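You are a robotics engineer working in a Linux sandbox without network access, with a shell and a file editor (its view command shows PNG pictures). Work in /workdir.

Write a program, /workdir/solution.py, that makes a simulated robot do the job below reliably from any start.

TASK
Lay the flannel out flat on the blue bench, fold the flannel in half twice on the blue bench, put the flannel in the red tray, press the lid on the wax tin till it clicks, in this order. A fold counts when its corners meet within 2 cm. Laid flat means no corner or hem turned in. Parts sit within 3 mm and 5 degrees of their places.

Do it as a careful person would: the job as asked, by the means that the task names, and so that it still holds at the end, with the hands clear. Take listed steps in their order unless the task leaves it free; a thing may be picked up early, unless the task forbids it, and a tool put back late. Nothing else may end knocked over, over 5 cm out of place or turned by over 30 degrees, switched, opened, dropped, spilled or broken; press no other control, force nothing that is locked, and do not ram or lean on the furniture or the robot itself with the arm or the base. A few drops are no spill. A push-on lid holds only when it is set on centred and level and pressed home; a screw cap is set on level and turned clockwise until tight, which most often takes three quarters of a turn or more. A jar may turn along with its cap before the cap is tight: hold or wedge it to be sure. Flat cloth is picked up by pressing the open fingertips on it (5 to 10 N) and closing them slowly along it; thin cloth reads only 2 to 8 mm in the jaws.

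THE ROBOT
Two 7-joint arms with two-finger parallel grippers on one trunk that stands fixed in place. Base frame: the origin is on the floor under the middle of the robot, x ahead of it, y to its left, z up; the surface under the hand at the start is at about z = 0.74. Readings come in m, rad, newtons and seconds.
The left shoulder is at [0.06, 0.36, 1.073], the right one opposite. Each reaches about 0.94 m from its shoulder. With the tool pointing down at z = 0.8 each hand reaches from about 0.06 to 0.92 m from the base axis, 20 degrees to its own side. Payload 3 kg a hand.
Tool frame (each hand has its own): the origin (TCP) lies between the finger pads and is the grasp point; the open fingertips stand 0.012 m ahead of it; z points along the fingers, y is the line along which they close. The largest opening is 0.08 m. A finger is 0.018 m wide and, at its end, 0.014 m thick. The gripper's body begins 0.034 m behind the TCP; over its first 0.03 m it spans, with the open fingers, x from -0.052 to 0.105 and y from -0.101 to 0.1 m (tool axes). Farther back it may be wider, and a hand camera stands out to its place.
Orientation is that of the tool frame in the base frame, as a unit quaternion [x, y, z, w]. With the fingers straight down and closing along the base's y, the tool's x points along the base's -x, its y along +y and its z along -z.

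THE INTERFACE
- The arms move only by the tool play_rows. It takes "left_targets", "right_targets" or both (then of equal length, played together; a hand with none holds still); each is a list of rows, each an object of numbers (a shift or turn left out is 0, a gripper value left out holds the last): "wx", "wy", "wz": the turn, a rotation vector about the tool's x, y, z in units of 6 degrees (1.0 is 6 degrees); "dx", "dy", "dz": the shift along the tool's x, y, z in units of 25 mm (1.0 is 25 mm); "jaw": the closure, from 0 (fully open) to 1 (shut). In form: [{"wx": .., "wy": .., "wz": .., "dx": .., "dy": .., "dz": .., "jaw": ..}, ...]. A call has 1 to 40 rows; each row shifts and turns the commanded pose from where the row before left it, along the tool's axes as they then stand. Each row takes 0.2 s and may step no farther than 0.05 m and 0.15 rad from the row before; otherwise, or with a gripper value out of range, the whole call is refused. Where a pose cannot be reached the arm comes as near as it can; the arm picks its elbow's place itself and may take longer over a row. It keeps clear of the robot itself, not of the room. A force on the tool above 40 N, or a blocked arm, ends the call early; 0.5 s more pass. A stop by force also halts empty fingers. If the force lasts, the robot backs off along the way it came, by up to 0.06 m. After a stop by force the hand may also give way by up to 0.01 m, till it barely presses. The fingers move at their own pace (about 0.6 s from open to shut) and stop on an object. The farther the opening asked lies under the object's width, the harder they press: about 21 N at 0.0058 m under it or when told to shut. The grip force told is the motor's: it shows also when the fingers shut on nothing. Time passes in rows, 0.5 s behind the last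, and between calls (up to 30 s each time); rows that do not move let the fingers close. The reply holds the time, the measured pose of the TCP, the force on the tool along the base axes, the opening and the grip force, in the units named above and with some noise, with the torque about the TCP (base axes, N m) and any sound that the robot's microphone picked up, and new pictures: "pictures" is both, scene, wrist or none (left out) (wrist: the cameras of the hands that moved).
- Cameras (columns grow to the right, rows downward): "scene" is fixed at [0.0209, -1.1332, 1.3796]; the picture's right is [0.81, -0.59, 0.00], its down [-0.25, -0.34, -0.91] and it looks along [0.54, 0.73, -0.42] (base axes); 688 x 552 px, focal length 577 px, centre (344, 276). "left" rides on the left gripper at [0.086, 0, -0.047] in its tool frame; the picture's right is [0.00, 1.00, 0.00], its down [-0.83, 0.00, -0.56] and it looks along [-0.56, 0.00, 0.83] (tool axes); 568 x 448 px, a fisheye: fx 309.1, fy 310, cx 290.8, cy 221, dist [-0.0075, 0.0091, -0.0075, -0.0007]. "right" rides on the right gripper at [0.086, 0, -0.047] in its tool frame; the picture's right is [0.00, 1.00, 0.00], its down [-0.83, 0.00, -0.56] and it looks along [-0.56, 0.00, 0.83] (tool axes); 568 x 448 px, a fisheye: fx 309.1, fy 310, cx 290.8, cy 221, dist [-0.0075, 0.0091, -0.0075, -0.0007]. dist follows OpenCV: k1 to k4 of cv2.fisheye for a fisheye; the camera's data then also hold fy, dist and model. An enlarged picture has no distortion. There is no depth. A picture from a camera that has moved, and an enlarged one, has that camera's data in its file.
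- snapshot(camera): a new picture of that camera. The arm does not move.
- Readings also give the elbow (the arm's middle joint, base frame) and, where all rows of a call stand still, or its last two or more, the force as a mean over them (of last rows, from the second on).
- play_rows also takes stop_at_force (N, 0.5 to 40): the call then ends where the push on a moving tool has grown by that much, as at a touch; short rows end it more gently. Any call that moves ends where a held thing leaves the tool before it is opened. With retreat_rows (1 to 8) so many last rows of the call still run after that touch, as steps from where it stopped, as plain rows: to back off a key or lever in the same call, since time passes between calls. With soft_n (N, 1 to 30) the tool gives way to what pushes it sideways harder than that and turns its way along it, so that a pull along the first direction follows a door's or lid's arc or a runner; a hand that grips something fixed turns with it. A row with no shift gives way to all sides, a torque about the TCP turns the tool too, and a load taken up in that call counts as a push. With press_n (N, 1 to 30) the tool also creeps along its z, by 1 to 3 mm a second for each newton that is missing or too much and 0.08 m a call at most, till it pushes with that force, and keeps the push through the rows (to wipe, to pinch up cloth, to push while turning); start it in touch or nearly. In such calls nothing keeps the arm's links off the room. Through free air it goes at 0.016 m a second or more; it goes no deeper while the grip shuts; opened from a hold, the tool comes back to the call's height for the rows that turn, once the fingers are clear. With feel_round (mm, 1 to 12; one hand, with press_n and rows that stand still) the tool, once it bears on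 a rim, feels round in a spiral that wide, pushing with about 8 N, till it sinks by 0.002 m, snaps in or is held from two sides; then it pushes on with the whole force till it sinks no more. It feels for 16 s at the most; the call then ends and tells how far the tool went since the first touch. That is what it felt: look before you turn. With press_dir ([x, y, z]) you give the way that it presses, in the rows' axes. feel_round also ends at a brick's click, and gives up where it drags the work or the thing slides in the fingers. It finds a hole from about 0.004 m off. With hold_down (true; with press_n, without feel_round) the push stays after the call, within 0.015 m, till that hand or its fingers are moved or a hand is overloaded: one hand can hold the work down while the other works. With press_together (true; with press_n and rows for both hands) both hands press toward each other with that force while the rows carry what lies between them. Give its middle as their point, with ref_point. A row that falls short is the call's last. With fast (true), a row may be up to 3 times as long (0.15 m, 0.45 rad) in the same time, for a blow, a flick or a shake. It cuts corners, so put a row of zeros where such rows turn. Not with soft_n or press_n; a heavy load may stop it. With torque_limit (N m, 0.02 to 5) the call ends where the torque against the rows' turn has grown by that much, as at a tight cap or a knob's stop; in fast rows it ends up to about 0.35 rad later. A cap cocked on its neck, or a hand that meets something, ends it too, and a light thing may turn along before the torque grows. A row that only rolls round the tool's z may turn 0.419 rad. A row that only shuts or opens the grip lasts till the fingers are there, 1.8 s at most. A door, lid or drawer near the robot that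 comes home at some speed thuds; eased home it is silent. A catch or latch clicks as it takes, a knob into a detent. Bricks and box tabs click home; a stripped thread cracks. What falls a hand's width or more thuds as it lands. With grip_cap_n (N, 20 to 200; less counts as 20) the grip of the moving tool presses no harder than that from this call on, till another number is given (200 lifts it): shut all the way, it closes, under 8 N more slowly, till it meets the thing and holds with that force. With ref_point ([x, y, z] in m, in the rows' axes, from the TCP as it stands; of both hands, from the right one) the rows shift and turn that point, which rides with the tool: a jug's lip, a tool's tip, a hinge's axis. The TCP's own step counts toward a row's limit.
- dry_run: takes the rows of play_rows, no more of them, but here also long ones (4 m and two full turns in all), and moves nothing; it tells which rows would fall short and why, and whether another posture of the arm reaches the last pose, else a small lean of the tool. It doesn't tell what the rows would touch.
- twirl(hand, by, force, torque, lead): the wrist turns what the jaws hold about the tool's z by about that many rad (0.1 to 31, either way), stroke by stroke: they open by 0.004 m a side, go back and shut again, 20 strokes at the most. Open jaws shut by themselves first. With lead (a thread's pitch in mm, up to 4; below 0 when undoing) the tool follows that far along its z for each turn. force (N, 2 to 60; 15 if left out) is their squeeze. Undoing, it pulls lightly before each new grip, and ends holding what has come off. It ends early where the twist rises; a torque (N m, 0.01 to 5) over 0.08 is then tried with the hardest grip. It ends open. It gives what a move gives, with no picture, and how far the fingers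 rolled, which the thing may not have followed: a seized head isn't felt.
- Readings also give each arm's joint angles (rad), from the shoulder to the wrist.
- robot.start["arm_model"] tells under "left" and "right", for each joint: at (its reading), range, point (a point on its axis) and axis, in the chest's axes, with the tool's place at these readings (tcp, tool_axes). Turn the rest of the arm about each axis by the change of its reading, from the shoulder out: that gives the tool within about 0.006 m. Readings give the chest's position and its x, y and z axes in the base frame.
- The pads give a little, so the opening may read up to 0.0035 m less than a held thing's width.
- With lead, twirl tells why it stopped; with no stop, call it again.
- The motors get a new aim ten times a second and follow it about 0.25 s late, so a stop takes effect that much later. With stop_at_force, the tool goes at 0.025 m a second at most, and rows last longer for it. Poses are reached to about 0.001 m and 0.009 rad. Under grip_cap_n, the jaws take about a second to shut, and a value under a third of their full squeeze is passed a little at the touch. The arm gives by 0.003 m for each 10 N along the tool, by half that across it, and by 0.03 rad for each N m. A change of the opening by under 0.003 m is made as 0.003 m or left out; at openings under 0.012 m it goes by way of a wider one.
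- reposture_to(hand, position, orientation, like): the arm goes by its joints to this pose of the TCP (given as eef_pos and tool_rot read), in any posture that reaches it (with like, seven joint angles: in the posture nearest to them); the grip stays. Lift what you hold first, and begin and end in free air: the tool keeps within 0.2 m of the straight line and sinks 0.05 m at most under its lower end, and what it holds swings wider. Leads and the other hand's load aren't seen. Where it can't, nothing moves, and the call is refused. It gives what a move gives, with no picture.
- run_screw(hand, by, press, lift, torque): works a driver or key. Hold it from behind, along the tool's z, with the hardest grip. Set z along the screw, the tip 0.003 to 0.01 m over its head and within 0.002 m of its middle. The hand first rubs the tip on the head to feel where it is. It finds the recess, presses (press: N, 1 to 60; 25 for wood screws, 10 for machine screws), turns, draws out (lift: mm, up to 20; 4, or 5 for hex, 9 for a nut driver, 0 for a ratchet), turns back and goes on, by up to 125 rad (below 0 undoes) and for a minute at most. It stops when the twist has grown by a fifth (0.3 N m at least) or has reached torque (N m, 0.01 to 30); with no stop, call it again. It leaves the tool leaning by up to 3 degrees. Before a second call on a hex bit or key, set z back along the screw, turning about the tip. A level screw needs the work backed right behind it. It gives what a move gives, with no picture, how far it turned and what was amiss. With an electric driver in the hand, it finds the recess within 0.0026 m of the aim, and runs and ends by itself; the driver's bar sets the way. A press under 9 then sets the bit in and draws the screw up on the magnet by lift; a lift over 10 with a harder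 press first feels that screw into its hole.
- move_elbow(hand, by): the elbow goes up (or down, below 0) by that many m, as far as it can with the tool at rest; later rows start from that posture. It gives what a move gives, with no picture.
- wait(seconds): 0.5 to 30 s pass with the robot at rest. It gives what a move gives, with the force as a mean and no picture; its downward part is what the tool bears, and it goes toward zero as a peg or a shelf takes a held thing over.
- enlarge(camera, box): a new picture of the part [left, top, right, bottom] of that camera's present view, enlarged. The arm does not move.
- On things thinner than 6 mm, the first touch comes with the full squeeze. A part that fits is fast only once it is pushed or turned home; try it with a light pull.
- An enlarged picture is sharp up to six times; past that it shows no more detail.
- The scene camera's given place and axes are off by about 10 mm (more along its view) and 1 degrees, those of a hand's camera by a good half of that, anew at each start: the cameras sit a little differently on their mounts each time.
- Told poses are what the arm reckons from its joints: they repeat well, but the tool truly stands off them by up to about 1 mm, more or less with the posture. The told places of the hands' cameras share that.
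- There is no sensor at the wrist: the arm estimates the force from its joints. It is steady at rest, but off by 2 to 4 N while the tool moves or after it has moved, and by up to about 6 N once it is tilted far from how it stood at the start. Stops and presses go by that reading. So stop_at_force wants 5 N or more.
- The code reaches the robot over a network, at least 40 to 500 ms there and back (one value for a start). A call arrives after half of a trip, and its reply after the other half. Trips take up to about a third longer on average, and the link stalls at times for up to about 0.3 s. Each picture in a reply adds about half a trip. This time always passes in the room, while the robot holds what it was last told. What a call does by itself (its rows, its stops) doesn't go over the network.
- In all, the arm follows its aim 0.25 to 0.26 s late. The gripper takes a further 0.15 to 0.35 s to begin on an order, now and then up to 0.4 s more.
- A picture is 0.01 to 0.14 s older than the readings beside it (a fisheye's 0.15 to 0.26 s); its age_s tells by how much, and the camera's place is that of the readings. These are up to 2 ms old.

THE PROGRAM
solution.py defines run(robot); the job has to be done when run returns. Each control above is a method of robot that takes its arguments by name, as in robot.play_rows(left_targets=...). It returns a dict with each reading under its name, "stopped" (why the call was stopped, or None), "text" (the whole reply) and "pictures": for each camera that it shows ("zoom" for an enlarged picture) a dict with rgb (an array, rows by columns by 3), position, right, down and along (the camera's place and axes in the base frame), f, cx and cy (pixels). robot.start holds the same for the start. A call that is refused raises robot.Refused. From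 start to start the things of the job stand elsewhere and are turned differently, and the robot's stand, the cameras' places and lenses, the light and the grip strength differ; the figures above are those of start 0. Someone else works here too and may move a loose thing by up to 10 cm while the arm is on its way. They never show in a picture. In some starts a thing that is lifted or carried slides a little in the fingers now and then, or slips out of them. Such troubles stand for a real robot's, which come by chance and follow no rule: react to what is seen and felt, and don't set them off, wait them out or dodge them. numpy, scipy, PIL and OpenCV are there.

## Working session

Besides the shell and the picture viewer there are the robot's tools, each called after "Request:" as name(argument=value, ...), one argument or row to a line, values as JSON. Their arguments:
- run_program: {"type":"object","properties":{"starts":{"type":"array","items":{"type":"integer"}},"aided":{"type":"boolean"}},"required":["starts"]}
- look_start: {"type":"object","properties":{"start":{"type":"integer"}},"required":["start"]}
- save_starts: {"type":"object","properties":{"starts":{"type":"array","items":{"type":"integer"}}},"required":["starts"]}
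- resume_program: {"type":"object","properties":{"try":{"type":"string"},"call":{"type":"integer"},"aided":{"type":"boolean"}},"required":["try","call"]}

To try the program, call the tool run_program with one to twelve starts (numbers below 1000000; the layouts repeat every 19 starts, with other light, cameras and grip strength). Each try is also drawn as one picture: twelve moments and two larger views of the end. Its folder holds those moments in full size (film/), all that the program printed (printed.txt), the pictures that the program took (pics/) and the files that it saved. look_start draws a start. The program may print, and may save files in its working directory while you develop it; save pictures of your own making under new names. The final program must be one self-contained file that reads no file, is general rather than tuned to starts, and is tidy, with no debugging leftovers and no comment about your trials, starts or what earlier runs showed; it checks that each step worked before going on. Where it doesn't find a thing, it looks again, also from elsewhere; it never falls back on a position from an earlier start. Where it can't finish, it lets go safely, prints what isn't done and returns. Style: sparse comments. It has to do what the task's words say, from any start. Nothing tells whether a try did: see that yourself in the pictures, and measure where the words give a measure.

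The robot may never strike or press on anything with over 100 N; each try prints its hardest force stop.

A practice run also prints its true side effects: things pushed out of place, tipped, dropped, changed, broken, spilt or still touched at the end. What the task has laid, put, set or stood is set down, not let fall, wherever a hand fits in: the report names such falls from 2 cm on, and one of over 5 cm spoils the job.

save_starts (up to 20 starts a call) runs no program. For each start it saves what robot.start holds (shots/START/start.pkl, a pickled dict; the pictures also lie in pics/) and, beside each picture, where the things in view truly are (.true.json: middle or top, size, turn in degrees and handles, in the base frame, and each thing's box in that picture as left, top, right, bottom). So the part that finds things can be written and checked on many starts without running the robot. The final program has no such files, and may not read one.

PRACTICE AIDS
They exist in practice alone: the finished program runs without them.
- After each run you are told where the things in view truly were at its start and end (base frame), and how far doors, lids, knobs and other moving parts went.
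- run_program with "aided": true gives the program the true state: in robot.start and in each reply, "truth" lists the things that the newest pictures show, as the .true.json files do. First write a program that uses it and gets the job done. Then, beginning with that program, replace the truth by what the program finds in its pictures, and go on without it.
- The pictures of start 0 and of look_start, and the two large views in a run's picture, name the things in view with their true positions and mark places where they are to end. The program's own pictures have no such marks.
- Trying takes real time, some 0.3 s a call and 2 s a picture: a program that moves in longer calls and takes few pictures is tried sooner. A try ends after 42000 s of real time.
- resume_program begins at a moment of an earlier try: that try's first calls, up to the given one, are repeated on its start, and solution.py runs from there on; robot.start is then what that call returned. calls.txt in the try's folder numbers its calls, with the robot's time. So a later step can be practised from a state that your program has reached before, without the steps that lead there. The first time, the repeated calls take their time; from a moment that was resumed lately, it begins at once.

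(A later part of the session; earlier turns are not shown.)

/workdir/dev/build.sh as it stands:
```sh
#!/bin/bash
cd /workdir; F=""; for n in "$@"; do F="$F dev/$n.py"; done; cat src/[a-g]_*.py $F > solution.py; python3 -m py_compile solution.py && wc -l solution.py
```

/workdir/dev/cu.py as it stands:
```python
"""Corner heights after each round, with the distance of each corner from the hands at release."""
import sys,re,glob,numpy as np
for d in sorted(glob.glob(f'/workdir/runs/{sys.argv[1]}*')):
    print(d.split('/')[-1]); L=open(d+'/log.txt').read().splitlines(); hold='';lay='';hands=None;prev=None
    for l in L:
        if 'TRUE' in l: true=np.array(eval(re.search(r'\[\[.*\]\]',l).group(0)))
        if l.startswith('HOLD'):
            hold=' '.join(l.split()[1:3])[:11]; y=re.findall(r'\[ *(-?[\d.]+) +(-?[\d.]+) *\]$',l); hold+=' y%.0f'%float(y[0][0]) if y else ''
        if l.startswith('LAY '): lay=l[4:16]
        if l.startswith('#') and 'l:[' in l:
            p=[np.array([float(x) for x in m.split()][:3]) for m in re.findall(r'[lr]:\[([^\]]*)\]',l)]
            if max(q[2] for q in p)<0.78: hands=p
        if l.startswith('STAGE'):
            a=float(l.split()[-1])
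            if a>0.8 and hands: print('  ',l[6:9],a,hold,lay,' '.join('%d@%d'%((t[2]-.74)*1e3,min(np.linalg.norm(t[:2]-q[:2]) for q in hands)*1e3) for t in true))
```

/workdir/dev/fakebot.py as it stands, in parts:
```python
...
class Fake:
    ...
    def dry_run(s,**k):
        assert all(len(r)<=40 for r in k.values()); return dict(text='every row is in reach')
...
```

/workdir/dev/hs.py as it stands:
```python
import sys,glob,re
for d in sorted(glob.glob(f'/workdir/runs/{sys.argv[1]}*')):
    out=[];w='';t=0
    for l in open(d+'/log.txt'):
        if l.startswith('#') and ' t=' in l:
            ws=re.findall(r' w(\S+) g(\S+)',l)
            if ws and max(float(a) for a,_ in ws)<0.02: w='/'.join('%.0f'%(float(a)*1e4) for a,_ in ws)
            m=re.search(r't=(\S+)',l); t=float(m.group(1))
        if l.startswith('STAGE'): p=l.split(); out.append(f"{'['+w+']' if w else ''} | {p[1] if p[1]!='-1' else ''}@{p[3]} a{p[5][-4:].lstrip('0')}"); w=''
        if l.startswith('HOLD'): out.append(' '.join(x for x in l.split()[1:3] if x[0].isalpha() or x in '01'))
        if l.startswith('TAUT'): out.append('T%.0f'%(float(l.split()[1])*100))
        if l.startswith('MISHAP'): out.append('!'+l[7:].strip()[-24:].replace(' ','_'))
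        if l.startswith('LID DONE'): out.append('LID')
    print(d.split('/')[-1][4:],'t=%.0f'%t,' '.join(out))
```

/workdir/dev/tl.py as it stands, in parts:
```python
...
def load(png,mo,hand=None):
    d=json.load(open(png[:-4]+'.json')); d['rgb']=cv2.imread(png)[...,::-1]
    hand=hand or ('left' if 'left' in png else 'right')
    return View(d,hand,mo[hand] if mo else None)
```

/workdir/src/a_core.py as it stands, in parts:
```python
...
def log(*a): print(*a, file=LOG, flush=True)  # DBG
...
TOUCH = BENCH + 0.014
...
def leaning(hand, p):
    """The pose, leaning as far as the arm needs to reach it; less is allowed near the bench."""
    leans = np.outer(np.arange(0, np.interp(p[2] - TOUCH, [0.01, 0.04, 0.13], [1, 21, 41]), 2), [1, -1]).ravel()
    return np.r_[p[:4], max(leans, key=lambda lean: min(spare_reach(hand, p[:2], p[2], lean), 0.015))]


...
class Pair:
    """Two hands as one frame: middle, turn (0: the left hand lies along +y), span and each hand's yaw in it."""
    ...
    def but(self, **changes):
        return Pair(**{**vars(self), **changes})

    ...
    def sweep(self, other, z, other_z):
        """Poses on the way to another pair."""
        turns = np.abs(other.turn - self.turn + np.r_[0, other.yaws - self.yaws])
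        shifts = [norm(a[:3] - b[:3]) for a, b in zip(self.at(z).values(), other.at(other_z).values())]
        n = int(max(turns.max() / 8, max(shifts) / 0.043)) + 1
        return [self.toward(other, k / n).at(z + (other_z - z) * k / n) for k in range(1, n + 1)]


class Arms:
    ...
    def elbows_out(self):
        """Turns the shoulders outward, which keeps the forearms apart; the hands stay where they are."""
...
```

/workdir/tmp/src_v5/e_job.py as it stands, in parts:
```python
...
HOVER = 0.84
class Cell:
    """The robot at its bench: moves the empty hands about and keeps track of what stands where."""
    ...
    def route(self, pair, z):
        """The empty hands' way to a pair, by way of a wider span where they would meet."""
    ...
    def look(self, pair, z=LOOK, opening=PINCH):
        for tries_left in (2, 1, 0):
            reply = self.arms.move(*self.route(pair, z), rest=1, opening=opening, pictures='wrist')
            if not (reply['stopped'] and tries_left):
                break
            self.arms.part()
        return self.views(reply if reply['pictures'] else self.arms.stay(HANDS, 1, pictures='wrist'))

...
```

```bash
cd /workdir; python3 dev/hs.py 035 | cut -c1-330; python3 dev/f1.py 035 | cut -c1-220
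```

```text
start38 t=578  | @5 a.29 rim T24 [24/24] | @20 a.66 whole T24 [125/128] | @45 a.94 whole again T24 [132/130] | 0@64 a1.01 fold 0 [26/26] | 1@81 a.50 fold 1 [44/48] | 2@107 a.26 stow  | @122 a.27 rim T18 [24/26] | @137 a.31 rim T39 [26/22] | @153 a.47 hem T19 [132/132] | @174 a.46 rim T38 [22/26] | @192 a.48 hem T23 [132/130] | @
start39 t=187  | @5 a.33 rim T27 [18/31] | @20 a.51 rim T35 [27/27] | @35 a.40 rim !the_flannel_has_moved  | @39 a.40 rim !the_flannel_has_moved  | @42 a.40 rim !the_flannel_has_moved  | @45 a.40 rim !the_flannel_has_moved  | @48 a.40 rim !the_flannel_has_moved  | @51 a.39 shake right !the_flannel_has_moved  | @53 a.39 shake rig
start40 t=503  | @5 a.26 rim T31 [54/29] | @20 a.42 rim T40 [25/25] | @36 a.43 hem T17 [126/130] | @57 a.39 hem !a_pinch_has_missed [0/25] | @68 a.41 hem !a_pinch_has_missed [0/133] | @79 a.42 rim T25 [25/25] | @96 a.64 hem T14 [133/130] | @117 a.87 whole T25 [130/133] | 0@138 a1.02 fold 0 [25/25] | 1@154 a.50 hem T25 [122/126] 
start41 t=454  | @4 a.25 rim !and_has_lost_the_flannel [0/26] | @17 a.21 shake right  | @31 a.16 shake right  | @42 a.18 shake right  | @54 a.16 shake right  | @66 a.21 rim T27 [19/19] | @81 a.49 rim T26 [22/33] | @97 a.46 shake right  | @108 a.20 shake right  | @122 a.12 shake right  | @134 a.19 shake right  | @145 a.22 rim !a_
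start42 t=495  | @5 a.27 rim !a_pinch_has_missed [0/36] | @17 a.30 rim !an_arm_fell_short [26/42] | @32 a.26 rim T30 [36/44] | @48 a.35 rim T21 [26/40] | @66 a.59 rim T43 [25/26] | @83 a.50 hem T22 [130/127] | @101 a.99 hem !a_pinch_has_missed [23/0] | @112 a.96 wipe [0/0] | @126 a.88 hem T22 [133/123] | 0@148 a.99 fold 0 [29/27
start43 t=545  | @5 a.28 rim !a_pinch_has_missed [27/0] | @16 a.30 rim T26 [27/27] | @31 a.65 hem T15 [140/125] | @52 a.88 hem T25 [132/133] | 0@71 a1.01 fold 0 [25/27] | 1@87 a.50 fold 1 [43/45] | 2@114 a.26 stow  | @129 a.26 rim !a_pinch_has_missed [0/25] | @141 a.24 rim !n_the_way_of_the_fingers  | @146 a.24 shake left  | @15
start44 t=573  | @5 a.29 rim T25 [18/32] | @19 a.59 rim !a_pinch_has_missed [29/0] | @31 a.55 rim T32 [43/23] | @47 a.42 rim T27 [23/22] | @62 a.76 hem T22 [124/124] | 0@81 a1.00 fold 0 [25/25] | 1@98 a.49 fold 1 [22/38] | @124 a.27 rim !a_pinch_has_missed [0/18] | @136 a.25 rim T16 [22/40] | @153 a.29 rim T34 [22/23] | @168 a.4
start45 t=465  | @5 a.25 rim T19 [52/24] | @21 a.29 rim !and_has_lost_the_flannel [32/0] | @37 a.22 rim T29 [36/32] | @52 a.32 rim !a_pinch_has_missed [0/80] | @64 a.32 rim T20 [64/28] | @79 a.44 rim T23 [24/28] | @95 a.60 rim T26 [44/28] | @112 a.65 hem T22 [128/128] | @133 a.94 hem T24 [124/124] | @153 a.96 whole T25 [128/128]
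start47 t=525  | @5 a.25 rim T18 [29/25] | @22 a.51 hem T18 [126/130] | @41 a.83 hem T25 [133/133] | @61 a1.00 wipe [0/0] | @72 a.93 whole T26 [126/130] | 0@91 a.98 fold 0 [25/25] | 1@110 a.49 fold 1 [36/50] | 2@136 a.26 stow  | @151 a.21 shake left  | @164 a.22 rim T25 [22/29] | @179 a.44 hem T23 [122/119] | 0@200 a.99 fold 0 [
start52 t=481  | @5 a.22 rim T21 [19/25] | @21 a.44 rim T27 [25/22] | @36 a.72 hem T24 [129/130] | @58 a.97 wipe [0/0] | @69 a.90 whole T24 [133/133] | 0@90 a.98 fold 0 [24/25] | 1@106 a.50 fold 1 !_layer_has_stayed_behind [27/21] | @126 a.43 rim T32 !and_has_lost_the_flannel [0/25] | @143 a.23 shake right  | @157 a.18 shake rig
start55 t=367  | @5 a.32 rim !a_pinch_has_missed [0/63] | @19 a.34 rim !a_pinch_has_missed [0/72] | @33 a.34 rim T21 [40/16] | @48 a.27 rim T23 [25/26] | @63 a.68 rim T26 [25/25] | @82 a.83 hem T26 [128/129] | @102 a.92 hem T24 [131/125] | 0@122 a1.02 fold 0 [26/26] | 1@139 a.50 fold 1 !an_arm_fell_short
start56 t=576  | @5 a.30 rim !an_arm_fell_short [23/25] | @21 a.32 rim T26 [25/39] | @37 a.50 hem T16 [133/129] | @58 a.80 whole T24 [133/126] | @76 a.90 whole T25 [133/131] | 0@96 a1.00 fold 0 [25/25] | 1@112 a.51 whole T26 [124/122] | @134 a.93 hem T25 [133/126] | 0@155 a1.02 fold 0 [25/25] | 1@173 a.50 whole T26 [124/131] | @
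035_38 d4 flat off [2. 4. 2. 5.] z [1. 1. 1. 8.] stray 0.0076 blunt 0.0081  | [16.  7.] [10.  6.] [9. 5.] z [5. 3. 1. 3.] stray 0.0022 blunt 0.0025  ->1
035_38 d13 flat off [10.  1.  2.  9.] z [1. 3. 4. 1.] stray 0.0105 blunt 0.0099  | [10. 18.] [ 9. 17.] [ 8. 18.] z [ 2.  3. 12. 11.] stray 0.0082 blunt 0.0081  ->1
035_40 d9 flat off [4. 3. 4. 4.] z [ 1.  1.  1. 14.] stray 0.0056 blunt 0.0058  | [27.  4.] [18.  7.] [17.  6.] z [ 2.  1.  2. 17.] stray 0.0070 blunt 0.0097  ->1
035_40 d11 flat off [2. 1. 6. 6.] z [ 1.  1.  1. 14.] stray 0.0065 blunt 0.0088  | [28.  4.] [16.  7.] [16.  6.] z [ 1.  1.  3. 16.] stray 0.0048 blunt 0.0060  ->1
035_42 d10 flat off [ 2. 17.  2.  1.] z [ 9.  1. 10.  1.] stray 0.0070 blunt 0.0084  | [ 8. 13.] [6. 9.] [6. 7.] z [ 1.  8. 10.  1.] stray 0.0064 blunt 0.0084  ->1
035_43 d5 flat off [1. 7. 1. 4.] z [5. 3. 3. 1.] stray 0.0053 blunt 0.0072  | [ 7. 15.] [ 9. 14.] [ 9. 14.] z [4. 9. 1. 1.] stray 0.0041 blunt 0.0053  ->1
035_44 d6 flat off [3. 4. 4. 5.] z [ 1.  3. 16.  4.] stray 0.0046 blunt 0.0064  | [16. 22.] [10. 16.] [10. 16.] z [ 1.  1. 17.  6.] stray 0.0048 blunt 0.0065  ->1
035_44 d14 flat off [ 1. 23.  6.  1.] z [3. 1. 1. 1.] stray 0.0088 blunt 0.0126  | [ 2. 13.] [ 7. 15.] [ 7. 16.] z [ 3. 15.  7.  3.] stray 0.0048 blunt 0.0065  
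035_45 d11 flat off [ 5. 12.  2.  1.] z [ 7. 13.  1.  1.] stray 0.0069 blunt 0.0098  | [23.  5.] [27.  7.] [27.  7.] z [8. 1. 3. 1.] stray 0.0043 blunt 0.0053  ->1
035_47 d6 flat off [6. 5. 2. 8.] z [12.  1.  1. 14.] stray 0.0051 blunt 0.0055  | [57. 10.] [81. 11.] [74.  7.] z [7. 3. 1. 1.] stray 0.0089 blunt 0.0053  ->1
035_47 d12 flat off [ 4. 13.  3.  6.] z [ 3. 12.  1.  7.] stray 0.0076 blunt 0.0106  | [20. 25.] [12. 28.] [12. 27.] z [ 1.  2.  1. 10.] stray 0.0067 blunt 0.0060  ->1
035_52 d6 flat off [1. 6. 5. 7.] z [ 1. 12.  2.  1.] stray 0.0039 blunt 0.0029  | [ 8. 49.] [11. 27.] [10. 25.] z [ 3. 14.  2.  1.] stray 0.0043 blunt 0.0054  ->1
035_55 d8 flat off [ 1. 10.  3. 11.] z [11. 12.  1. 12.] stray 0.0063 blunt 0.0089  | [29. 30.] [17. 28.] [17. 28.] z [ 1. 14.  1.  1.] stray 0.0049 blunt 0.0069  ->1
035_56 d6 flat off [ 4.  5. 10.  3.] z [ 7.  3. 11. 10.] stray 0.0097 blunt 0.0051  | [19. 31.] [17. 10.] [16. 11.] z [ 1.  1. 12. 15.] stray 0.0057 blunt 0.0071  ->1
035_56 d9 flat off [4. 5. 8. 1.] z [3. 1. 9. 5.] stray 0.0073 blunt 0.0038  | [11. 20.] [ 8. 11.] [10. 10.] z [ 1.  1. 11.  9.] stray 0.0042 blunt 0.0048  ->1
035_56 d13 flat off [2. 1. 6. 2.] z [5. 1. 7. 6.] stray 0.0034 blunt 0.0042  | [15. 18.] [12. 14.] [ 9. 13.] z [ 6.  1.  1. 11.] stray 0.0046 blunt 0.0045  ->1
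```

```bash
cd /workdir; python3 dev/cu.py 035 | cut -c1-120; ls runs | cut -c1-3 | uniq -c | tr '\n' ' '; cat shots/0/*scene*.true.json 2>/dev/null | head -c 1500; ls shots/0 shots/0/pics 2>/dev/null
```

```text
035_start38
   -1  0.94 whole (arra y-95 way -1  [ 0. 1@55 1@54 1@260 8@292
   0 c 1.01 whole again y-97 way -1  [ 0. 1@59 1@61 1@295 8@291
   0 c 0.99 hem (array( y-86 way 1 edge [ 1@85 3@329 4@317 1@10
035_start39
035_start40
   -1  0.87 hem (array( y-92 way -1  [ 0. 1@296 1@329 9@72 15@57
   0 c 1.02 whole (arra y-85 way 1 edge [ 1@59 1@62 1@286 14@294
   0 c 1.02 hem (array( y-89 way -1  [ 0. 1@285 1@299 1@57 14@62
035_start41
035_start42
   -1  0.99 hem (array( y-90 way -1  [ 0. 13@286 1@274 5@51 5@34
   -1  0.96 hem (array( y-88 way -1  [ 0. 13@273 1@36 10@68 3@245
   -1  0.88 wipe [ y0 way -1  [ 0. 14@221 1@154 10@234 1@49
   0 c 0.99 hem (array( y-85 way 1 edge [ 9@66 1@55 10@286 1@296
   -1  0.98 hem (array( y-89 way -1  [ 0. 11@78 1@51 8@293 1@276
035_start43
   -1  0.88 hem (array( y-88 way -1  [ 0. 1@57 1@46 9@315 1@275
   0 c 1.01 hem (array( y-91 way 1 edge [ 5@289 3@298 3@55 1@65
035_start44
   0 c 1.0 hem (array( y-79 way -1  [ 0. 1@294 3@295 16@61 4@68
   -1  0.95 hem (array( y-102 way -1  [ 0. 5@268 1@266 1@93 1@56
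   0 c 1.02 hem (array( y-83 way 1 edge [ 3@62 1@52 1@299 1@298
035_start45
   -1  0.94 hem (array( y-95 way -1  [ 0. 8@273 14@282 1@39 1@71
   -1  0.96 hem (array( y-100 way 1 edge [ 4@53 16@67 1@260 1@288
   0 c 1.03 whole (arra y-98 way -1  [ 0. 7@57 13@288 1@296 1@54
035_start47
   -1  0.83 hem (array( y-94 way -1  [ 0. 2@39 1@63 1@287 3@282
   -1  1.0 hem (array( y-91 way 1 edge [ 6@279 1@283 1@66 23@7
   -1  0.93 wipe [0.757 y1 way 1 edge [ 5@227 1@188 1@233 13@14
   0 c 0.98 whole (arra y-92 way -1  [ 0. 12@77 1@81 1@258 14@249
   0 c 0.99 hem (array( y-89 way -1  [ 0. 3@284 12@272 1@62 7@72
035_start52
   -1  0.97 hem (array( y-87 way -1  [ 0. 1@58 13@18 1@276 2@284
   -1  0.9 wipe [0.402 y0 way -1  [ 0. 1@225 13@10 1@223 1@190
   0 c 0.98 whole (arra y-94 way 1 edge [ 1@281 12@284 2@70 1@65
035_start55
   -1  0.83 rim (array( y-92 way 1 edge [ 3@277 11@272 4@47 4@35
   -1  0.92 hem (array( y-84 way 1 edge [ 13@48 11@303 1@319 3@53
   0 c 1.02 hem (array( y-88 way -1  [ 0. 11@297 12@56 1@56 12@289
035_start56
   -1  0.9 whole (arra y-90 way -1  [ 0. 8@285 8@262 12@38 7@50
   0 c 1.0 whole (arra y-86 way 1 edge [ 7@54 3@60 11@289 10@295
   -1  0.93 whole (arra y-90 way -1  [ 0. 6@283 1@261 11@51 5@43
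   0 c 1.02 hem (array( y-98 way 1 edge [ 3@56 1@55 9@292 5@299
   -1  0.9 whole (arra y-90 way -1  [ 0. 7@282 1@259 10@50 2@43
   -1  0.97 whole (arra y-92 way 1 edge [ 5@74 1@61 9@274 3@252
   0 c 1.01 whole (arra y-88 way 1 edge [ 5@288 1@65 7@55 6@296
      1 002       8 003       6 004       1 005       1 006       6 007       1 008       1 009      10 010       1 011      12 012       1 013       1 014       1 015       1 016       1 017       1 018       6 019       1 020       1 021       1 022       1 023       1 024       6 025       1 026       1 027       1 028       1 029       1 030       1 031       1 032       1 033       1 034      12 035       1 036       1 037       1 038       1 039       1 040       1 041       1 042 shots/0:
pics
start.pkl

shots/0/pics:
000_left.json
000_left.png
000_left.true.json
000_right.json
000_right.png
000_right.true.json
000_scene.json
000_scene.png
000_scene.true.json
```

```bash
cd /workdir; python3 - <<'E'
import json
for o in json.load(open('shots/0/pics/000_scene.true.json')) if isinstance(json.load(open('shots/0/pics/000_scene.true.json')),list) else [json.load(open('shots/0/pics/000_scene.true.json'))]:
    s=json.dumps(o); print(s[:700])
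E
python3 dev/f2.py 035 | cut -c1-200; grep -h TRUE runs/035_start43/log.txt | awk '{print $(NF-1),$NF}' | uniq | tr '\n' ';'; cat dev/mk.py | head -50; cat dev/cal.py | cut -c1-160 | tail -32
```

```text
{"time_s": 0.0, "things": [{"name": "flannel", "centre": [0.463, -0.04, 0.761], "corners": [[0.338, -0.085, 0.747], [0.484, -0.158, 0.741], [0.534, 0.001, 0.756], [0.372, 0.055, 0.774]], "top_z": 0.807, "own_corners": [[0.476, -0.032, 0.741], [0.558, -0.106, 0.741], [0.484, -0.158, 0.741], [0.381, 0.051, 0.742]], "lies_open": 0.31, "box": [143, 283, 255, 346]}, {"name": "blue bench", "top": [0.597, -0.15, 0.74], "size": [1.18, 0.675], "yaw": -90.0}, {"name": "red tray", "top": [0.45, 0.28, 0.744], "size": [0.231, 0.231], "yaw": -90.0}, {"name": "wax tin", "centre": [0.358, -0.33, 0.753], "size": [0.052, 0.052, 0.027], "yaw": -133.0, "tilt": 0, "foot_top_z": [0.74, 0.767], "box": [203, 379, 2
035_38 #84 (2,8 z5) (0,4 z3) [ 0.0038 -0.0034  0.0032 -0.002 4.4/9.9 4.4/10.1 4.4/9.9 4.4/4.8 ->2 gap 12
035_38 #109 stow from 12 [ 0.0038 -0.0007  0.0023  0.005 ->-1 gap 64
035_38 #250 (-4,6 z3) (14,10 z12) [ 0.0056 -0.0052  0.0012 -0.002 3.7/10.1 3.7/2.4 the lower layer has staye 3.7/2.4 gap 273
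035_40 #196 (1,5 z3) (-4,2 z16) [ 0.0058 -0.0036  0.0065 -0.004 3.2/9.4 3.2/2.2 the lower layer has staye 3.2/2.2 ->-1 gap 320
035_42 #167 (-2,6 z10) (-2,6 z1) [ 0.002  -0.003  -0.0005 -0.003 4.6/10.4 4.7/10.4 4.7/1.7 4.6/0.8 a hand has lost the flann ->-1 gap 312
035_43 #90 (1,7 z4) (-9,6 z9) [ 0.0061 -0.0075  0.0027 -0.001 4.5/10.2 4.5/4.5 4.3/4.5 4.3/4.3 ->2 gap 11
035_43 #116 stow from 11 [ 0.0043 -0.0025  0.003   0.001 ->-1 gap 21
035_44 #100 (-3,8 z6) (-1,1 z17) [ 0.0035 -0.0061  0.0007 -0.004 2.2/10.1 2.2/3.8 2.2/4.0 2.2/3.8 ->-1 gap 33
035_45 #195 (16,20 z8) (3,-5 z3) [ 0.0046 -0.0047  0.0019 -0.005 3.6/10.4 3.6/4.4 an arm fell short 3.6/4.4 gap 176
035_47 #112 (48,56 z7) (4,4 z3) [ 0.0057 -0.0064  0.0005 -0.006 3.2/10.4 3.2/4.7 3.2/5.0 3.2/4.7 ->2 gap 14
035_47 #138 stow from 14 [ 0.0085 -0.0029 -0.0009  0.002 ->-1 gap 86
035_47 #220 (-5,-26 z2) (5,4 z10) [ 0.0096 -0.0068  0.0013  0.002 2.5/10.1 2.5/0.0 a hand has lost the flann 2.5/0.0 ->-1 gap 327
035_52 #108 (2,-21 z14) (-10,1 z3) [ 0.0048  0.0012  0.0014 -0.003 2.7/10.2 2.7/10.3 2.7/2.1 the lower layer has staye ->-1 gap 312
035_55 #142 (-9,-4 z14) (-18,-20 z1) [ 0.0046 -0.0012  0.0028 -0.005 4.3/10.9 4.3/10.1 4.3/10.0 4.3/4.8 an arm fell short gap 88
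0.3 0.802;0.31 0.79;0.64 0.781;0.87 0.768;0.99 0.752;0.09 0.932;0.49 0.771;0.51 0.755;0.07 0.983;0.22 0.788;0.26 0.755;0.23 0.811;0.28 0.765;0.26 0.763;0.25 0.805;0.17 0.813;0.25 0.791;0.52 0.769;0.94 0.755;"""dev/mk.py RUN@CALL ...: adds resume moments (at STAGE lines) to dev/states.pkl and writes dev/cal.py."""
import sys,re,pickle,os,numpy as np
H=lambda a:np.array([np.cos(np.radians(a)),np.sin(np.radians(a))])
P='/workdir/dev/states.pkl'; S=pickle.load(open(P,'rb')) if os.path.exists(P) else {}
for arg in sys.argv[1:]:
    d,call=arg.split('@'); call=int(call); crease=0; one=None; c=None
    for l in open(f'/workdir/runs/{d}/log.txt'):
        if l.startswith('HOLD fold'):
            n=[float(x) for x in re.findall(r'-?\d+\.?\d*(?:e-?\d+)?',l)]; end,turn=np.array(n[4:6]),n[6]
        if 'TRUE' in l: mid=np.array(eval(re.search(r'\[\[.*\]\]',l).group(0)))[:,:2].mean(0)
        if l.startswith('#') and ' t=' in l: t=float(re.search(r' t=([\d.]+)',l).group(1))
        if l.startswith('SHAPE'): c=np.array(eval(re.search(r'\[\[.*\]\]',l).group(0))).mean(0)
        if l.startswith('STAGE') and int(l.split()[3])==call:
            stage=int(l.split()[1])
            if stage>0: crease=turn if (end-mid)@H(turn)>0 else turn+180
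            break
    else: raise SystemExit('no such STAGE '+arg)
    cal=pickle.load(open(f'/workdir/runs/{d}/cal.pkl','rb'))
    S[arg]=dict(t=t,cal=cal,stage=stage,crease=crease,spot=c)
    print(arg,t,stage,crease,c,'edge',cal[2])
pickle.dump(S,open(P,'wb'))
open('/workdir/dev/cal.py','w').write('STATES = pickle.loads(%r)\n'%pickle.dumps(S)+'''

def setup(robot):
    name, s = min(STATES.items(), key=lambda kv: abs(kv[1]['t'] - robot.start['t']))
    print('state', name, s['t'], robot.start['t'])
    cell = Cell(robot)
    cell.mounts, _, edge, tray, tin, lid = s['cal']
    cell.bench = b = Bench(edge)
    b.tray, b.tin, b.lid = tray, tin, lid
    b.map_room()
    cell.spot = np.array(s['spot'])
    f = Flannel(cell)
    f.stage, f.crease, f.one_layer, f.name = s['stage'], heading(s['crease']), 0.0024, name
    return cell, f, cell.arms


def snap(arms, label, frame=None):
    """Corners in the frame of the hands: u ahead, v toward the left hand, from the right hand."""
    arms.stay(HANDS, 1, pictures='wrist')
    c = np.array(arms.truth['flannel']['own_corners'])
    frame = frame or arms.pair()
    d = (c[:, :2] - frame.at(0)['right'][:2]) @ heading(np.array([frame.turn, frame.turn + 90])).T
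    print('%-6s' % label, 'w %.1f %.1f' % tuple(arms.width(h) * 1e3 for h in HANDS), 'z %.0f %.0f' % tuple((arms.place(h)[2] - TOUCH) * 1e3 for h in HANDS),
          'gap %.1f' % (norm(c[:, None] - c).max() * 1e3), 'u', (d[:, 0] * 1e3).round(), 'v', (d[:, 1] * 1e3).round(), 'z', ((c[:, 2] - BENCH) * 1e3).round())
''')
STATES = pickle.loads(b'\x80\x04\x95Q\x19\x00\x00\x00\x00\x00\x00}\x94(\x8c\x0e025_start32@58\x94}\x94(\x8c\x01t\x94G@`\xf9\x99\x99\x99\x99\x9a\x8c\x03cal\x94(}


def setup(robot):
    name, s = min(STATES.items(), key=lambda kv: abs(kv[1]['t'] - robot.start['t']))
    print('state', name, s['t'], robot.start['t'])
    cell = Cell(robot)
    cell.mounts, _, edge, tray, tin, lid = s['cal']
    cell.bench = b = Bench(edge)
    b.tray, b.tin, b.lid = tray, tin, lid
    b.map_room()
    cell.spot = np.array(s['spot'])
    f = Flannel(cell)
    f.stage, f.crease, f.one_layer, f.name = s['stage'], heading(s['crease']), 0.0024, name
    return cell, f, cell.arms


def snap(arms, label, frame=None):
    """Corners in the frame of the hands: u ahead, v toward the left hand, from the right hand."""
    arms.stay(HANDS, 1, pictures='wrist')
    c = np.array(arms.truth['flannel']['own_corners'])
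    frame = frame or arms.pair()
    d = (c[:, :2] - frame.at(0)['right'][:2]) @ heading(np.array([frame.turn, frame.turn + 90])).T
    print('%-6s' % label, 'w %.1f %.1f' % tuple(arms.width(h) * 1e3 for h in HANDS), 'z %.0f %.0f' % tuple((arms.place(h)[2] - TOUCH) * 1e3 for h in HANDS),
          'gap %.1f' % (norm(c[:, None] - c).max() * 1e3), 'u', (d[:, 0] * 1e3).round(), 'v', (d[:, 1] * 1e3).round(), 'z', ((c[:, 2] - BENCH) * 1e3).round())
```

```bash
cd /workdir; cat dev/k1.py; python3 - <<'E'
import pickle,numpy as np
np.set_printoptions(precision=2,suppress=True)
L=pickle.load(open('tmp/layouts.pkl','rb'))
print(type(L), len(L))
for k,v in (L.items() if isinstance(L,dict) else enumerate(L)): print(k,str(v)[:170])
E
tail -12 runs/041_start0/printed.txt | cut -c1-260
```

```text
def run(robot):
    cell = Cell(robot); arms = cell.arms
    for mid in ((0.495, -0.03),):
        arms.splay = 0
        cell.look(Pair(mid, 0, 0.3, [-90, 90])); arms.elbows_out()
        for splay in (0, 4, 8):
            arms.splay = splay
            arms.move(*cell.route(Pair(mid, -20, 0.145, [-90, 90]), HOVER))
            print('splay', splay, [np.round(arms.state[h + '_joint angles'], 1) for h in HANDS], arms.rotation('left').apply([0, 0, 1]).round(2))
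            for span in (0.135, 0.148):
                for edge in (0.26, 0.31, 0.36):
                    out = []
                    for y in (0.0, -0.05, -0.11):
                        pair = Pair(mid, -20, span, [-90, 90])
                        at = lambda x, z: pair.but(middle=[edge + x, y], turn=0).at(TOUCH + z)
                        path = [pair.at(TOUCH + 0.2)] + pair.sweep(pair.but(middle=[edge - 0.04, y], turn=0), TOUCH + 0.2, TOUCH + 0.19)
                        path += [at(-0.04, z) for z in (0.15, 0.11, 0.07, 0.04)] + [at(-0.01, 0.025)] + [at(x, 0.013) for x in np.arange(0.03, 0.2, 0.04)]
                        rows = arms.rows([{h: leaning(h, p) for h, p in g.items()} for g in path], 1.0, 170)
                        t = robot.dry_run(**{h + '_targets': r for h, r in rows.items()})['text']
                        out.append('ok' if 'fall short' not in t else '%s/%d' % (t[t.find('(row') + 1:].split(';')[0][:28], len(path)) + t[t.find('short by') + 8:][:6])
                    print('  span', span, 'edge', edge, out)
<class 'dict'> 19
0 {'flannel': {'name': 'flannel', 'centre': [0.463, -0.04, 0.761], 'corners': [[0.338, -0.085, 0.747], [0.484, -0.158, 0.741], [0.534, 0.001, 0.756], [0.372, 0.055, 0.774]]
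1 {'flannel': {'name': 'flannel', 'centre': [0.579, -0.124, 0.76], 'corners': [[0.45, -0.126, 0.751], [0.626, -0.227, 0.741], [0.658, -0.112, 0.751], [0.504, 0.028, 0.741]]
2 {'flannel': {'name': 'flannel', 'centre': [0.48, -0.119, 0.761], 'corners': [[0.334, -0.099, 0.741], [0.463, -0.233, 0.742], [0.604, -0.145, 0.741], [0.515, -0.043, 0.751
3 {'flannel': {'name': 'flannel', 'centre': [0.6, -0.114, 0.759], 'corners': [[0.496, -0.071, 0.741], [0.561, -0.223, 0.753], [0.656, -0.209, 0.741], [0.615, -0.028, 0.758]
4 {'flannel': {'name': 'flannel', 'centre': [0.476, -0.074, 0.761], 'corners': [[0.361, -0.032, 0.754], [0.527, -0.182, 0.756], [0.554, -0.107, 0.744], [0.43, 0.077, 0.741]
5 {'flannel': {'name': 'flannel', 'centre': [0.495, -0.135, 0.761], 'corners': [[0.376, -0.124, 0.741], [0.45, -0.241, 0.747], [0.573, -0.15, 0.748], [0.453, -0.002, 0.741]
6 {'flannel': {'name': 'flannel', 'centre': [0.628, -0.106, 0.76], 'corners': [[0.501, -0.133, 0.747], [0.734, -0.163, 0.741], [0.7, -0.066, 0.747], [0.507, -0.005, 0.741]]
7 {'flannel': {'name': 'flannel', 'centre': [0.502, -0.189, 0.758], 'corners': [[0.415, -0.116, 0.741], [0.405, -0.24, 0.759], [0.604, -0.251, 0.743], [0.56, -0.144, 0.746]
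8 {'flannel': {'name': 'flannel', 'centre': [0.601, -0.099, 0.759], 'corners': [[0.492, -0.024, 0.756], [0.557, -0.208, 0.751], [0.675, -0.198, 0.741], [0.619, -0.017, 0.75
9 {'flannel': {'name': 'flannel', 'centre': [0.549, -0.141, 0.76], 'corners': [[0.451, -0.08, 0.741], [0.499, -0.248, 0.756], [0.617, -0.228, 0.741], [0.523, -0.041, 0.756]
10 {'flannel': {'name': 'flannel', 'centre': [0.509, -0.075, 0.758], 'corners': [[0.381, -0.096, 0.758], [0.531, -0.194, 0.741], [0.589, -0.044, 0.764], [0.388, 0.031, 0.741
11 {'flannel': {'name': 'flannel', 'centre': [0.503, -0.132, 0.761], 'corners': [[0.383, -0.124, 0.753], [0.501, -0.251, 0.741], [0.59, -0.206, 0.741], [0.427, -0.013, 0.764
12 {'flannel': {'name': 'flannel', 'centre': [0.57, -0.075, 0.76], 'corners': [[0.451, -0.08, 0.747], [0.617, -0.178, 0.741], [0.651, -0.084, 0.746], [0.526, 0.061, 0.756]],
13 {'flannel': {'name': 'flannel', 'centre': [0.578, -0.204, 0.761], 'corners': [[0.438, -0.132, 0.741], [0.467, -0.271, 0.76], [0.683, -0.254, 0.741], [0.638, -0.143, 0.759
14 {'flannel': {'name': 'flannel', 'centre': [0.582, -0.121, 0.758], 'corners': [[0.486, -0.062, 0.742], [0.527, -0.216, 0.749], [0.657, -0.208, 0.744], [0.612, -0.051, 0.74
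15 {'flannel': {'name': 'flannel', 'centre': [0.553, -0.104, 0.761], 'corners': [[0.437, -0.135, 0.762], [0.639, -0.179, 0.741], [0.626, -0.071, 0.746], [0.449, -0.025, 0.74
16 {'flannel': {'name': 'flannel', 'centre': [0.469, -0.176, 0.761], 'corners': [[0.3, -0.119, 0.741], [0.357, -0.253, 0.756], [0.59, -0.204, 0.741], [0.525, -0.114, 0.76]],
17 {'flannel': {'name': 'flannel', 'centre': [0.447, -0.098, 0.76], 'corners': [[0.332, -0.163, 0.745], [0.549, -0.155, 0.741], [0.539, -0.072, 0.751], [0.312, -0.003, 0.741
18 {'flannel': {'name': 'flannel', 'centre': [0.443, -0.053, 0.758], 'corners': [[0.306, -0.059, 0.745], [0.526, -0.131, 0.741], [0.523, -0.022, 0.766], [0.334, 0.065, 0.752
  span 0.135 edge 0.31 ['ok', 'ok', 'ok']
  span 0.135 edge 0.36 ['ok', 'ok', 'ok']
  span 0.148 edge 0.26 ['ok', 'ok', 'ok']
  span 0.148 edge 0.31 ['ok', 'ok', 'ok']
  span 0.148 edge 0.36 ['ok', 'ok', 'ok']
splay 8 [array([-0.1,  0.5,  0.7,  2.2, -0.4,  0.5, -1.1]), array([-0.2,  0.3,  0.7,  2.5, -0.4,  0.3, -0.4])] [-0.04 -0.13 -0.99]
  span 0.135 edge 0.26 ['ok', 'ok', 'ok']
  span 0.135 edge 0.31 ['ok', 'ok', 'ok']
  span 0.135 edge 0.36 ['ok', 'ok', 'ok']
  span 0.148 edge 0.26 ['ok', 'ok', 'ok']
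  span 0.148 edge 0.31 ['ok', 'ok', 'ok']
  span 0.148 edge 0.36 ['ok', 'ok', 'ok']
```

```bash
cd /workdir; python3 - <<'E'
import pickle,numpy as np
L=pickle.load(open('tmp/layouts.pkl','rb'))
for k,v in sorted(L.items()):
    b=v['blue bench']; e=b['top'][0]-0.3375
    print(k,'edge %.2f'%e,'y',b['top'][1],'tray',v['red tray']['top'][:2],v['red tray']['yaw'],[(n[4:],np.round(np.array(o['centre'][:2])-[e,0],2).tolist()) for n,o in v.items() if 'wax' in n])
E
cat > dev/k2.py <<'E'
def run(robot):
    cell = Cell(robot); arms = cell.arms
    for edge in (0.26, 0.41, 0.33):
        for y in (-0.03, -0.12):
            mid = (edge + 0.105, y)
            arms.splay = 0
            cell.look(Pair((max(mid[0], 0.4), y), 0, 0.3, [-90, 90])); arms.elbows_out()
            for splay in (0, 5, 9):
                arms.splay = splay
                out = []
                for turn in (-90, -80, -70, 80, 70):
                    pair = Pair(mid, turn, 0.148, [-90, 90])
                    path = cell.route(pair, HOVER) + [pair.at(TOUCH), pair.at(TOUCH + 0.2)]
                    n1 = len(path)
                    at = lambda x, z: pair.but(middle=[edge + x, max(y, -0.08)], turn=0).at(TOUCH + z)
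                    path += pair.sweep(pair.but(middle=[edge - 0.04, max(y, -0.08)], turn=0), TOUCH + 0.2, TOUCH + 0.19)
                    path += [at(-0.04, z) for z in (0.11, 0.04)] + [at(x, 0.013) for x in (0.03, 0.19)]
                    rows = arms.rows([{h: leaning(h, p) for h, p in g.items()} for g in path[-40:]], 1.0, 170)
                    t = robot.dry_run(**{h + '_targets': r for h, r in rows.items()})['text']
                    out.append('ok' if 'fall short' not in t else '%s/%d/%d' % (t[t.find('(row') + 1:].split(';')[0][:16], n1, len(path)) + t[t.find('short by') + 8:][:6])
                    log(t[:400])
                print('edge', edge, 'y', y, 'splay', splay, out)
E
dev/build.sh k2
```

```text
0 edge 0.26 y -0.15 tray [0.45, 0.28] -90.0 [('tin', [0.1, -0.33]), ('tin lid', [0.36, -0.33])]
1 edge 0.36 y -0.2 tray [0.55, 0.23] -90.0 [('tin', [0.07, -0.41]), ('tin lid', [0.18, -0.35])]
2 edge 0.31 y -0.2 tray [0.5, 0.23] -90.0 [('tin', [0.08, -0.31]), ('tin lid', [0.2, -0.31])]
3 edge 0.41 y -0.25 tray [0.6, 0.18] -90.0 [('tin', [0.19, -0.47]), ('tin lid', [0.36, -0.46])]
4 edge 0.26 y -0.2 tray [0.45, 0.23] -90.0 [('tin', [0.16, -0.3]), ('tin lid', [0.15, -0.44])]
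5 edge 0.31 y -0.2 tray [0.5, 0.23] -90.0 [('tin', [0.43, -0.4]), ('tin lid', [0.08, -0.35])]
6 edge 0.36 y -0.2 tray [0.55, 0.23] -90.0 [('tin', [0.11, -0.47]), ('tin lid', [0.12, -0.28])]
7 edge 0.31 y -0.2 tray [0.5, 0.23] -90.0 [('tin', [0.16, -0.46]), ('tin lid', [0.35, -0.42])]
8 edge 0.36 y -0.2 tray [0.55, 0.23] -90.0 [('tin', [0.08, -0.37]), ('tin lid', [0.22, -0.39])]
9 edge 0.36 y -0.2 tray [0.55, 0.23] -90.0 [('tin', [0.3, -0.54]), ('tin lid', [0.13, -0.34])]
10 edge 0.36 y -0.2 tray [0.55, 0.23] -90.0 [('tin', [0.12, -0.47]), ('tin lid', [0.27, -0.37])]
11 edge 0.36 y -0.2 tray [0.55, 0.23] -90.0 [('tin', [0.35, -0.32]), ('tin lid', [0.33, -0.44])]
12 edge 0.36 y -0.2 tray [0.55, 0.23] -90.0 [('tin', [0.07, -0.4]), ('tin lid', [0.35, -0.28])]
13 edge 0.41 y -0.3 tray [0.6, 0.13] -90.0 [('tin', [0.22, -0.44]), ('tin lid', [0.34, -0.59])]
14 edge 0.41 y -0.25 tray [0.6, 0.18] -90.0 [('tin', [0.2, -0.33]), ('tin lid', [0.12, -0.47])]
15 edge 0.31 y -0.2 tray [0.5, 0.23] -90.0 [('tin', [0.31, -0.43]), ('tin lid', [0.13, -0.41])]
16 edge 0.31 y -0.25 tray [0.5, 0.18] -90.0 [('tin', [0.13, -0.4]), ('tin lid', [0.24, -0.38])]
17 edge 0.26 y -0.15 tray [0.45, 0.28] -90.0 [('tin', [0.16, -0.3]), ('tin lid', [0.25, -0.38])]
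18 edge 0.26 y -0.15 tray [0.45, 0.28] -90.0 [('tin', [0.11, -0.21]), ('tin lid', [0.13, -0.34])]
1655 solution.py
```

Request:
run_program(
  starts=[0],
  aided=true,
)

```text
start 0: the program ran to its end; ended at 31 s after 99 calls; force stops 0; side effects: none; picture: runs/043_start0/film.png
truly, at the start (base frame, m): flannel middle [0.463, -0.04, 0.761], its own corners [[0.476, -0.032, 0.741], [0.558, -0.106, 0.741], [0.484, -0.158, 0.741], [0.381, 0.051, 0.742]], 31% lying open; blue bench top [0.597, -0.15, 0.74], turned -90.0 degrees; red tray top [0.45, 0.28, 0.744], turned -90.0 degrees; wax tin middle [0.358, -0.33, 0.753], turned -133.0 degrees; wax tin lid middle [0.617, -0.331, 0.746], turned -179.0 degrees; red tray middle [0.45, 0.28, 0.755], turned -90.0 degrees
truly, at the end (base frame, m): flannel middle [0.463, -0.04, 0.761], its own corners [[0.476, -0.032, 0.741], [0.558, -0.106, 0.741], [0.484, -0.158, 0.741], [0.381, 0.051, 0.742]], 31% lying open; blue bench top [0.597, -0.15, 0.74], turned -90.0 degrees; red tray top [0.45, 0.28, 0.744], turned -90.0 degrees; wax tin middle [0.358, -0.33, 0.753], turned -133.0 degrees; wax tin lid middle [0.617, -0.331, 0.746], turned -179.0 degrees; red tray middle [0.45, 0.28, 0.755], turned -90.0 degrees
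edge 0.26 y -0.03 splay 0 ['ok', 'ok', 'ok', 'row 9: the arm w/13/28 0.017', 'row 24: the arm /11/24 0.101']
edge 0.26 y -0.03 splay 5 ['ok', 'ok', 'ok', 'ok', 'row 9: the arm w/11/24 0.011']
edge 0.26 y -0.03 splay 9 ['ok', 'ok', 'ok', 'row 13: the arm /13/28 0.006', 'ok']
edge 0.26 y -0.12 splay 0 ['ok', 'row 25: the arm /13/28 0.061', 'row 21: the arm /11/24 0.071', 'row 25: the arm /12/27 0.01 ', 'row 6: the arm w/11/24 0.008']
edge 0.26 y -0.12 splay 5 ['ok', 'row 27: the arm /13/28 0.059', 'ok', 'row 9: the arm w/12/27 0.02 ', 'row 8: the arm w/11/24 0.011']
edge 0.26 y -0.12 splay 9 ['ok', 'ok', 'ok', 'row 26: joint 1,/12/27 0.03 ', 'row 23: joint 1,/11/24 0.03 ']
edge 0.41 y -0.03 splay 0 ['row 11: the arm /14/30 0.013', 'row 11: the arm /13/28 0.012', 'ok', 'row 10: the arm /13/28 0.016', 'row 9: the arm w/11/24 0.022']
edge 0.41 y -0.03 splay 5 ['row 12: the arm /14/30 0.01 ', 'ok', 'ok', 'row 11: the arm /13/28 0.014', 'row 9: the arm w/11/24 0.01 ']
edge 0.41 y -0.03 splay 9 ['ok', 'ok', 'ok', 'ok', 'ok']
edge 0.41 y -0.12 splay 0 ['row 12: the arm /14/30 0.013', 'ok', 'ok', 'row 10: the arm /13/28 0.013', 'row 8: the arm w/11/24 0.023']
edge 0.41 y -0.12 splay 5 ['ok', 'ok', 'ok', 'row 10: the arm /13/28 0.009', 'row 9: the arm w/11/24 0.021']
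edge 0.41 y -0.12 splay 9 ['ok', 'ok', 'ok', 'row 11: the arm /13/28 0.011', 'ok']
edge 0.33 y -0.03 splay 0 ['ok', 'ok', 'ok', 'row 10: the arm /13/28 0.025', 'row 9: the arm w/11/24 0.022']
edge 0.33 y -0.03 splay 5 ['ok', 'ok', 'ok', 'row 11: the arm /13/28 0.014', 'row 11: the arm /11/24 0.111']
edge 0.33 y -0.03 splay 9 ['ok', 'ok', 'ok', 'ok', 'ok']
edge 0.33 y -0.12 splay 0 ['row 12: the arm /14/30 0.013', 'ok', 'row 10: the arm /11/24 0.034', 'row 8: the arm w/13/28 0.021', 'row 22: the arm /11/24 0.034']
edge 0.33 y -0.12 splay 5 ['ok', 'ok', 'row 22: the arm /11/24 0.048', 'row 9: the arm w/13/28 0.004', 'ok']
edge 0.33 y -0.12 splay 9 ['ok', 'ok', 'ok', 'ok', 'row 11: the arm /11/24 0.106']
```

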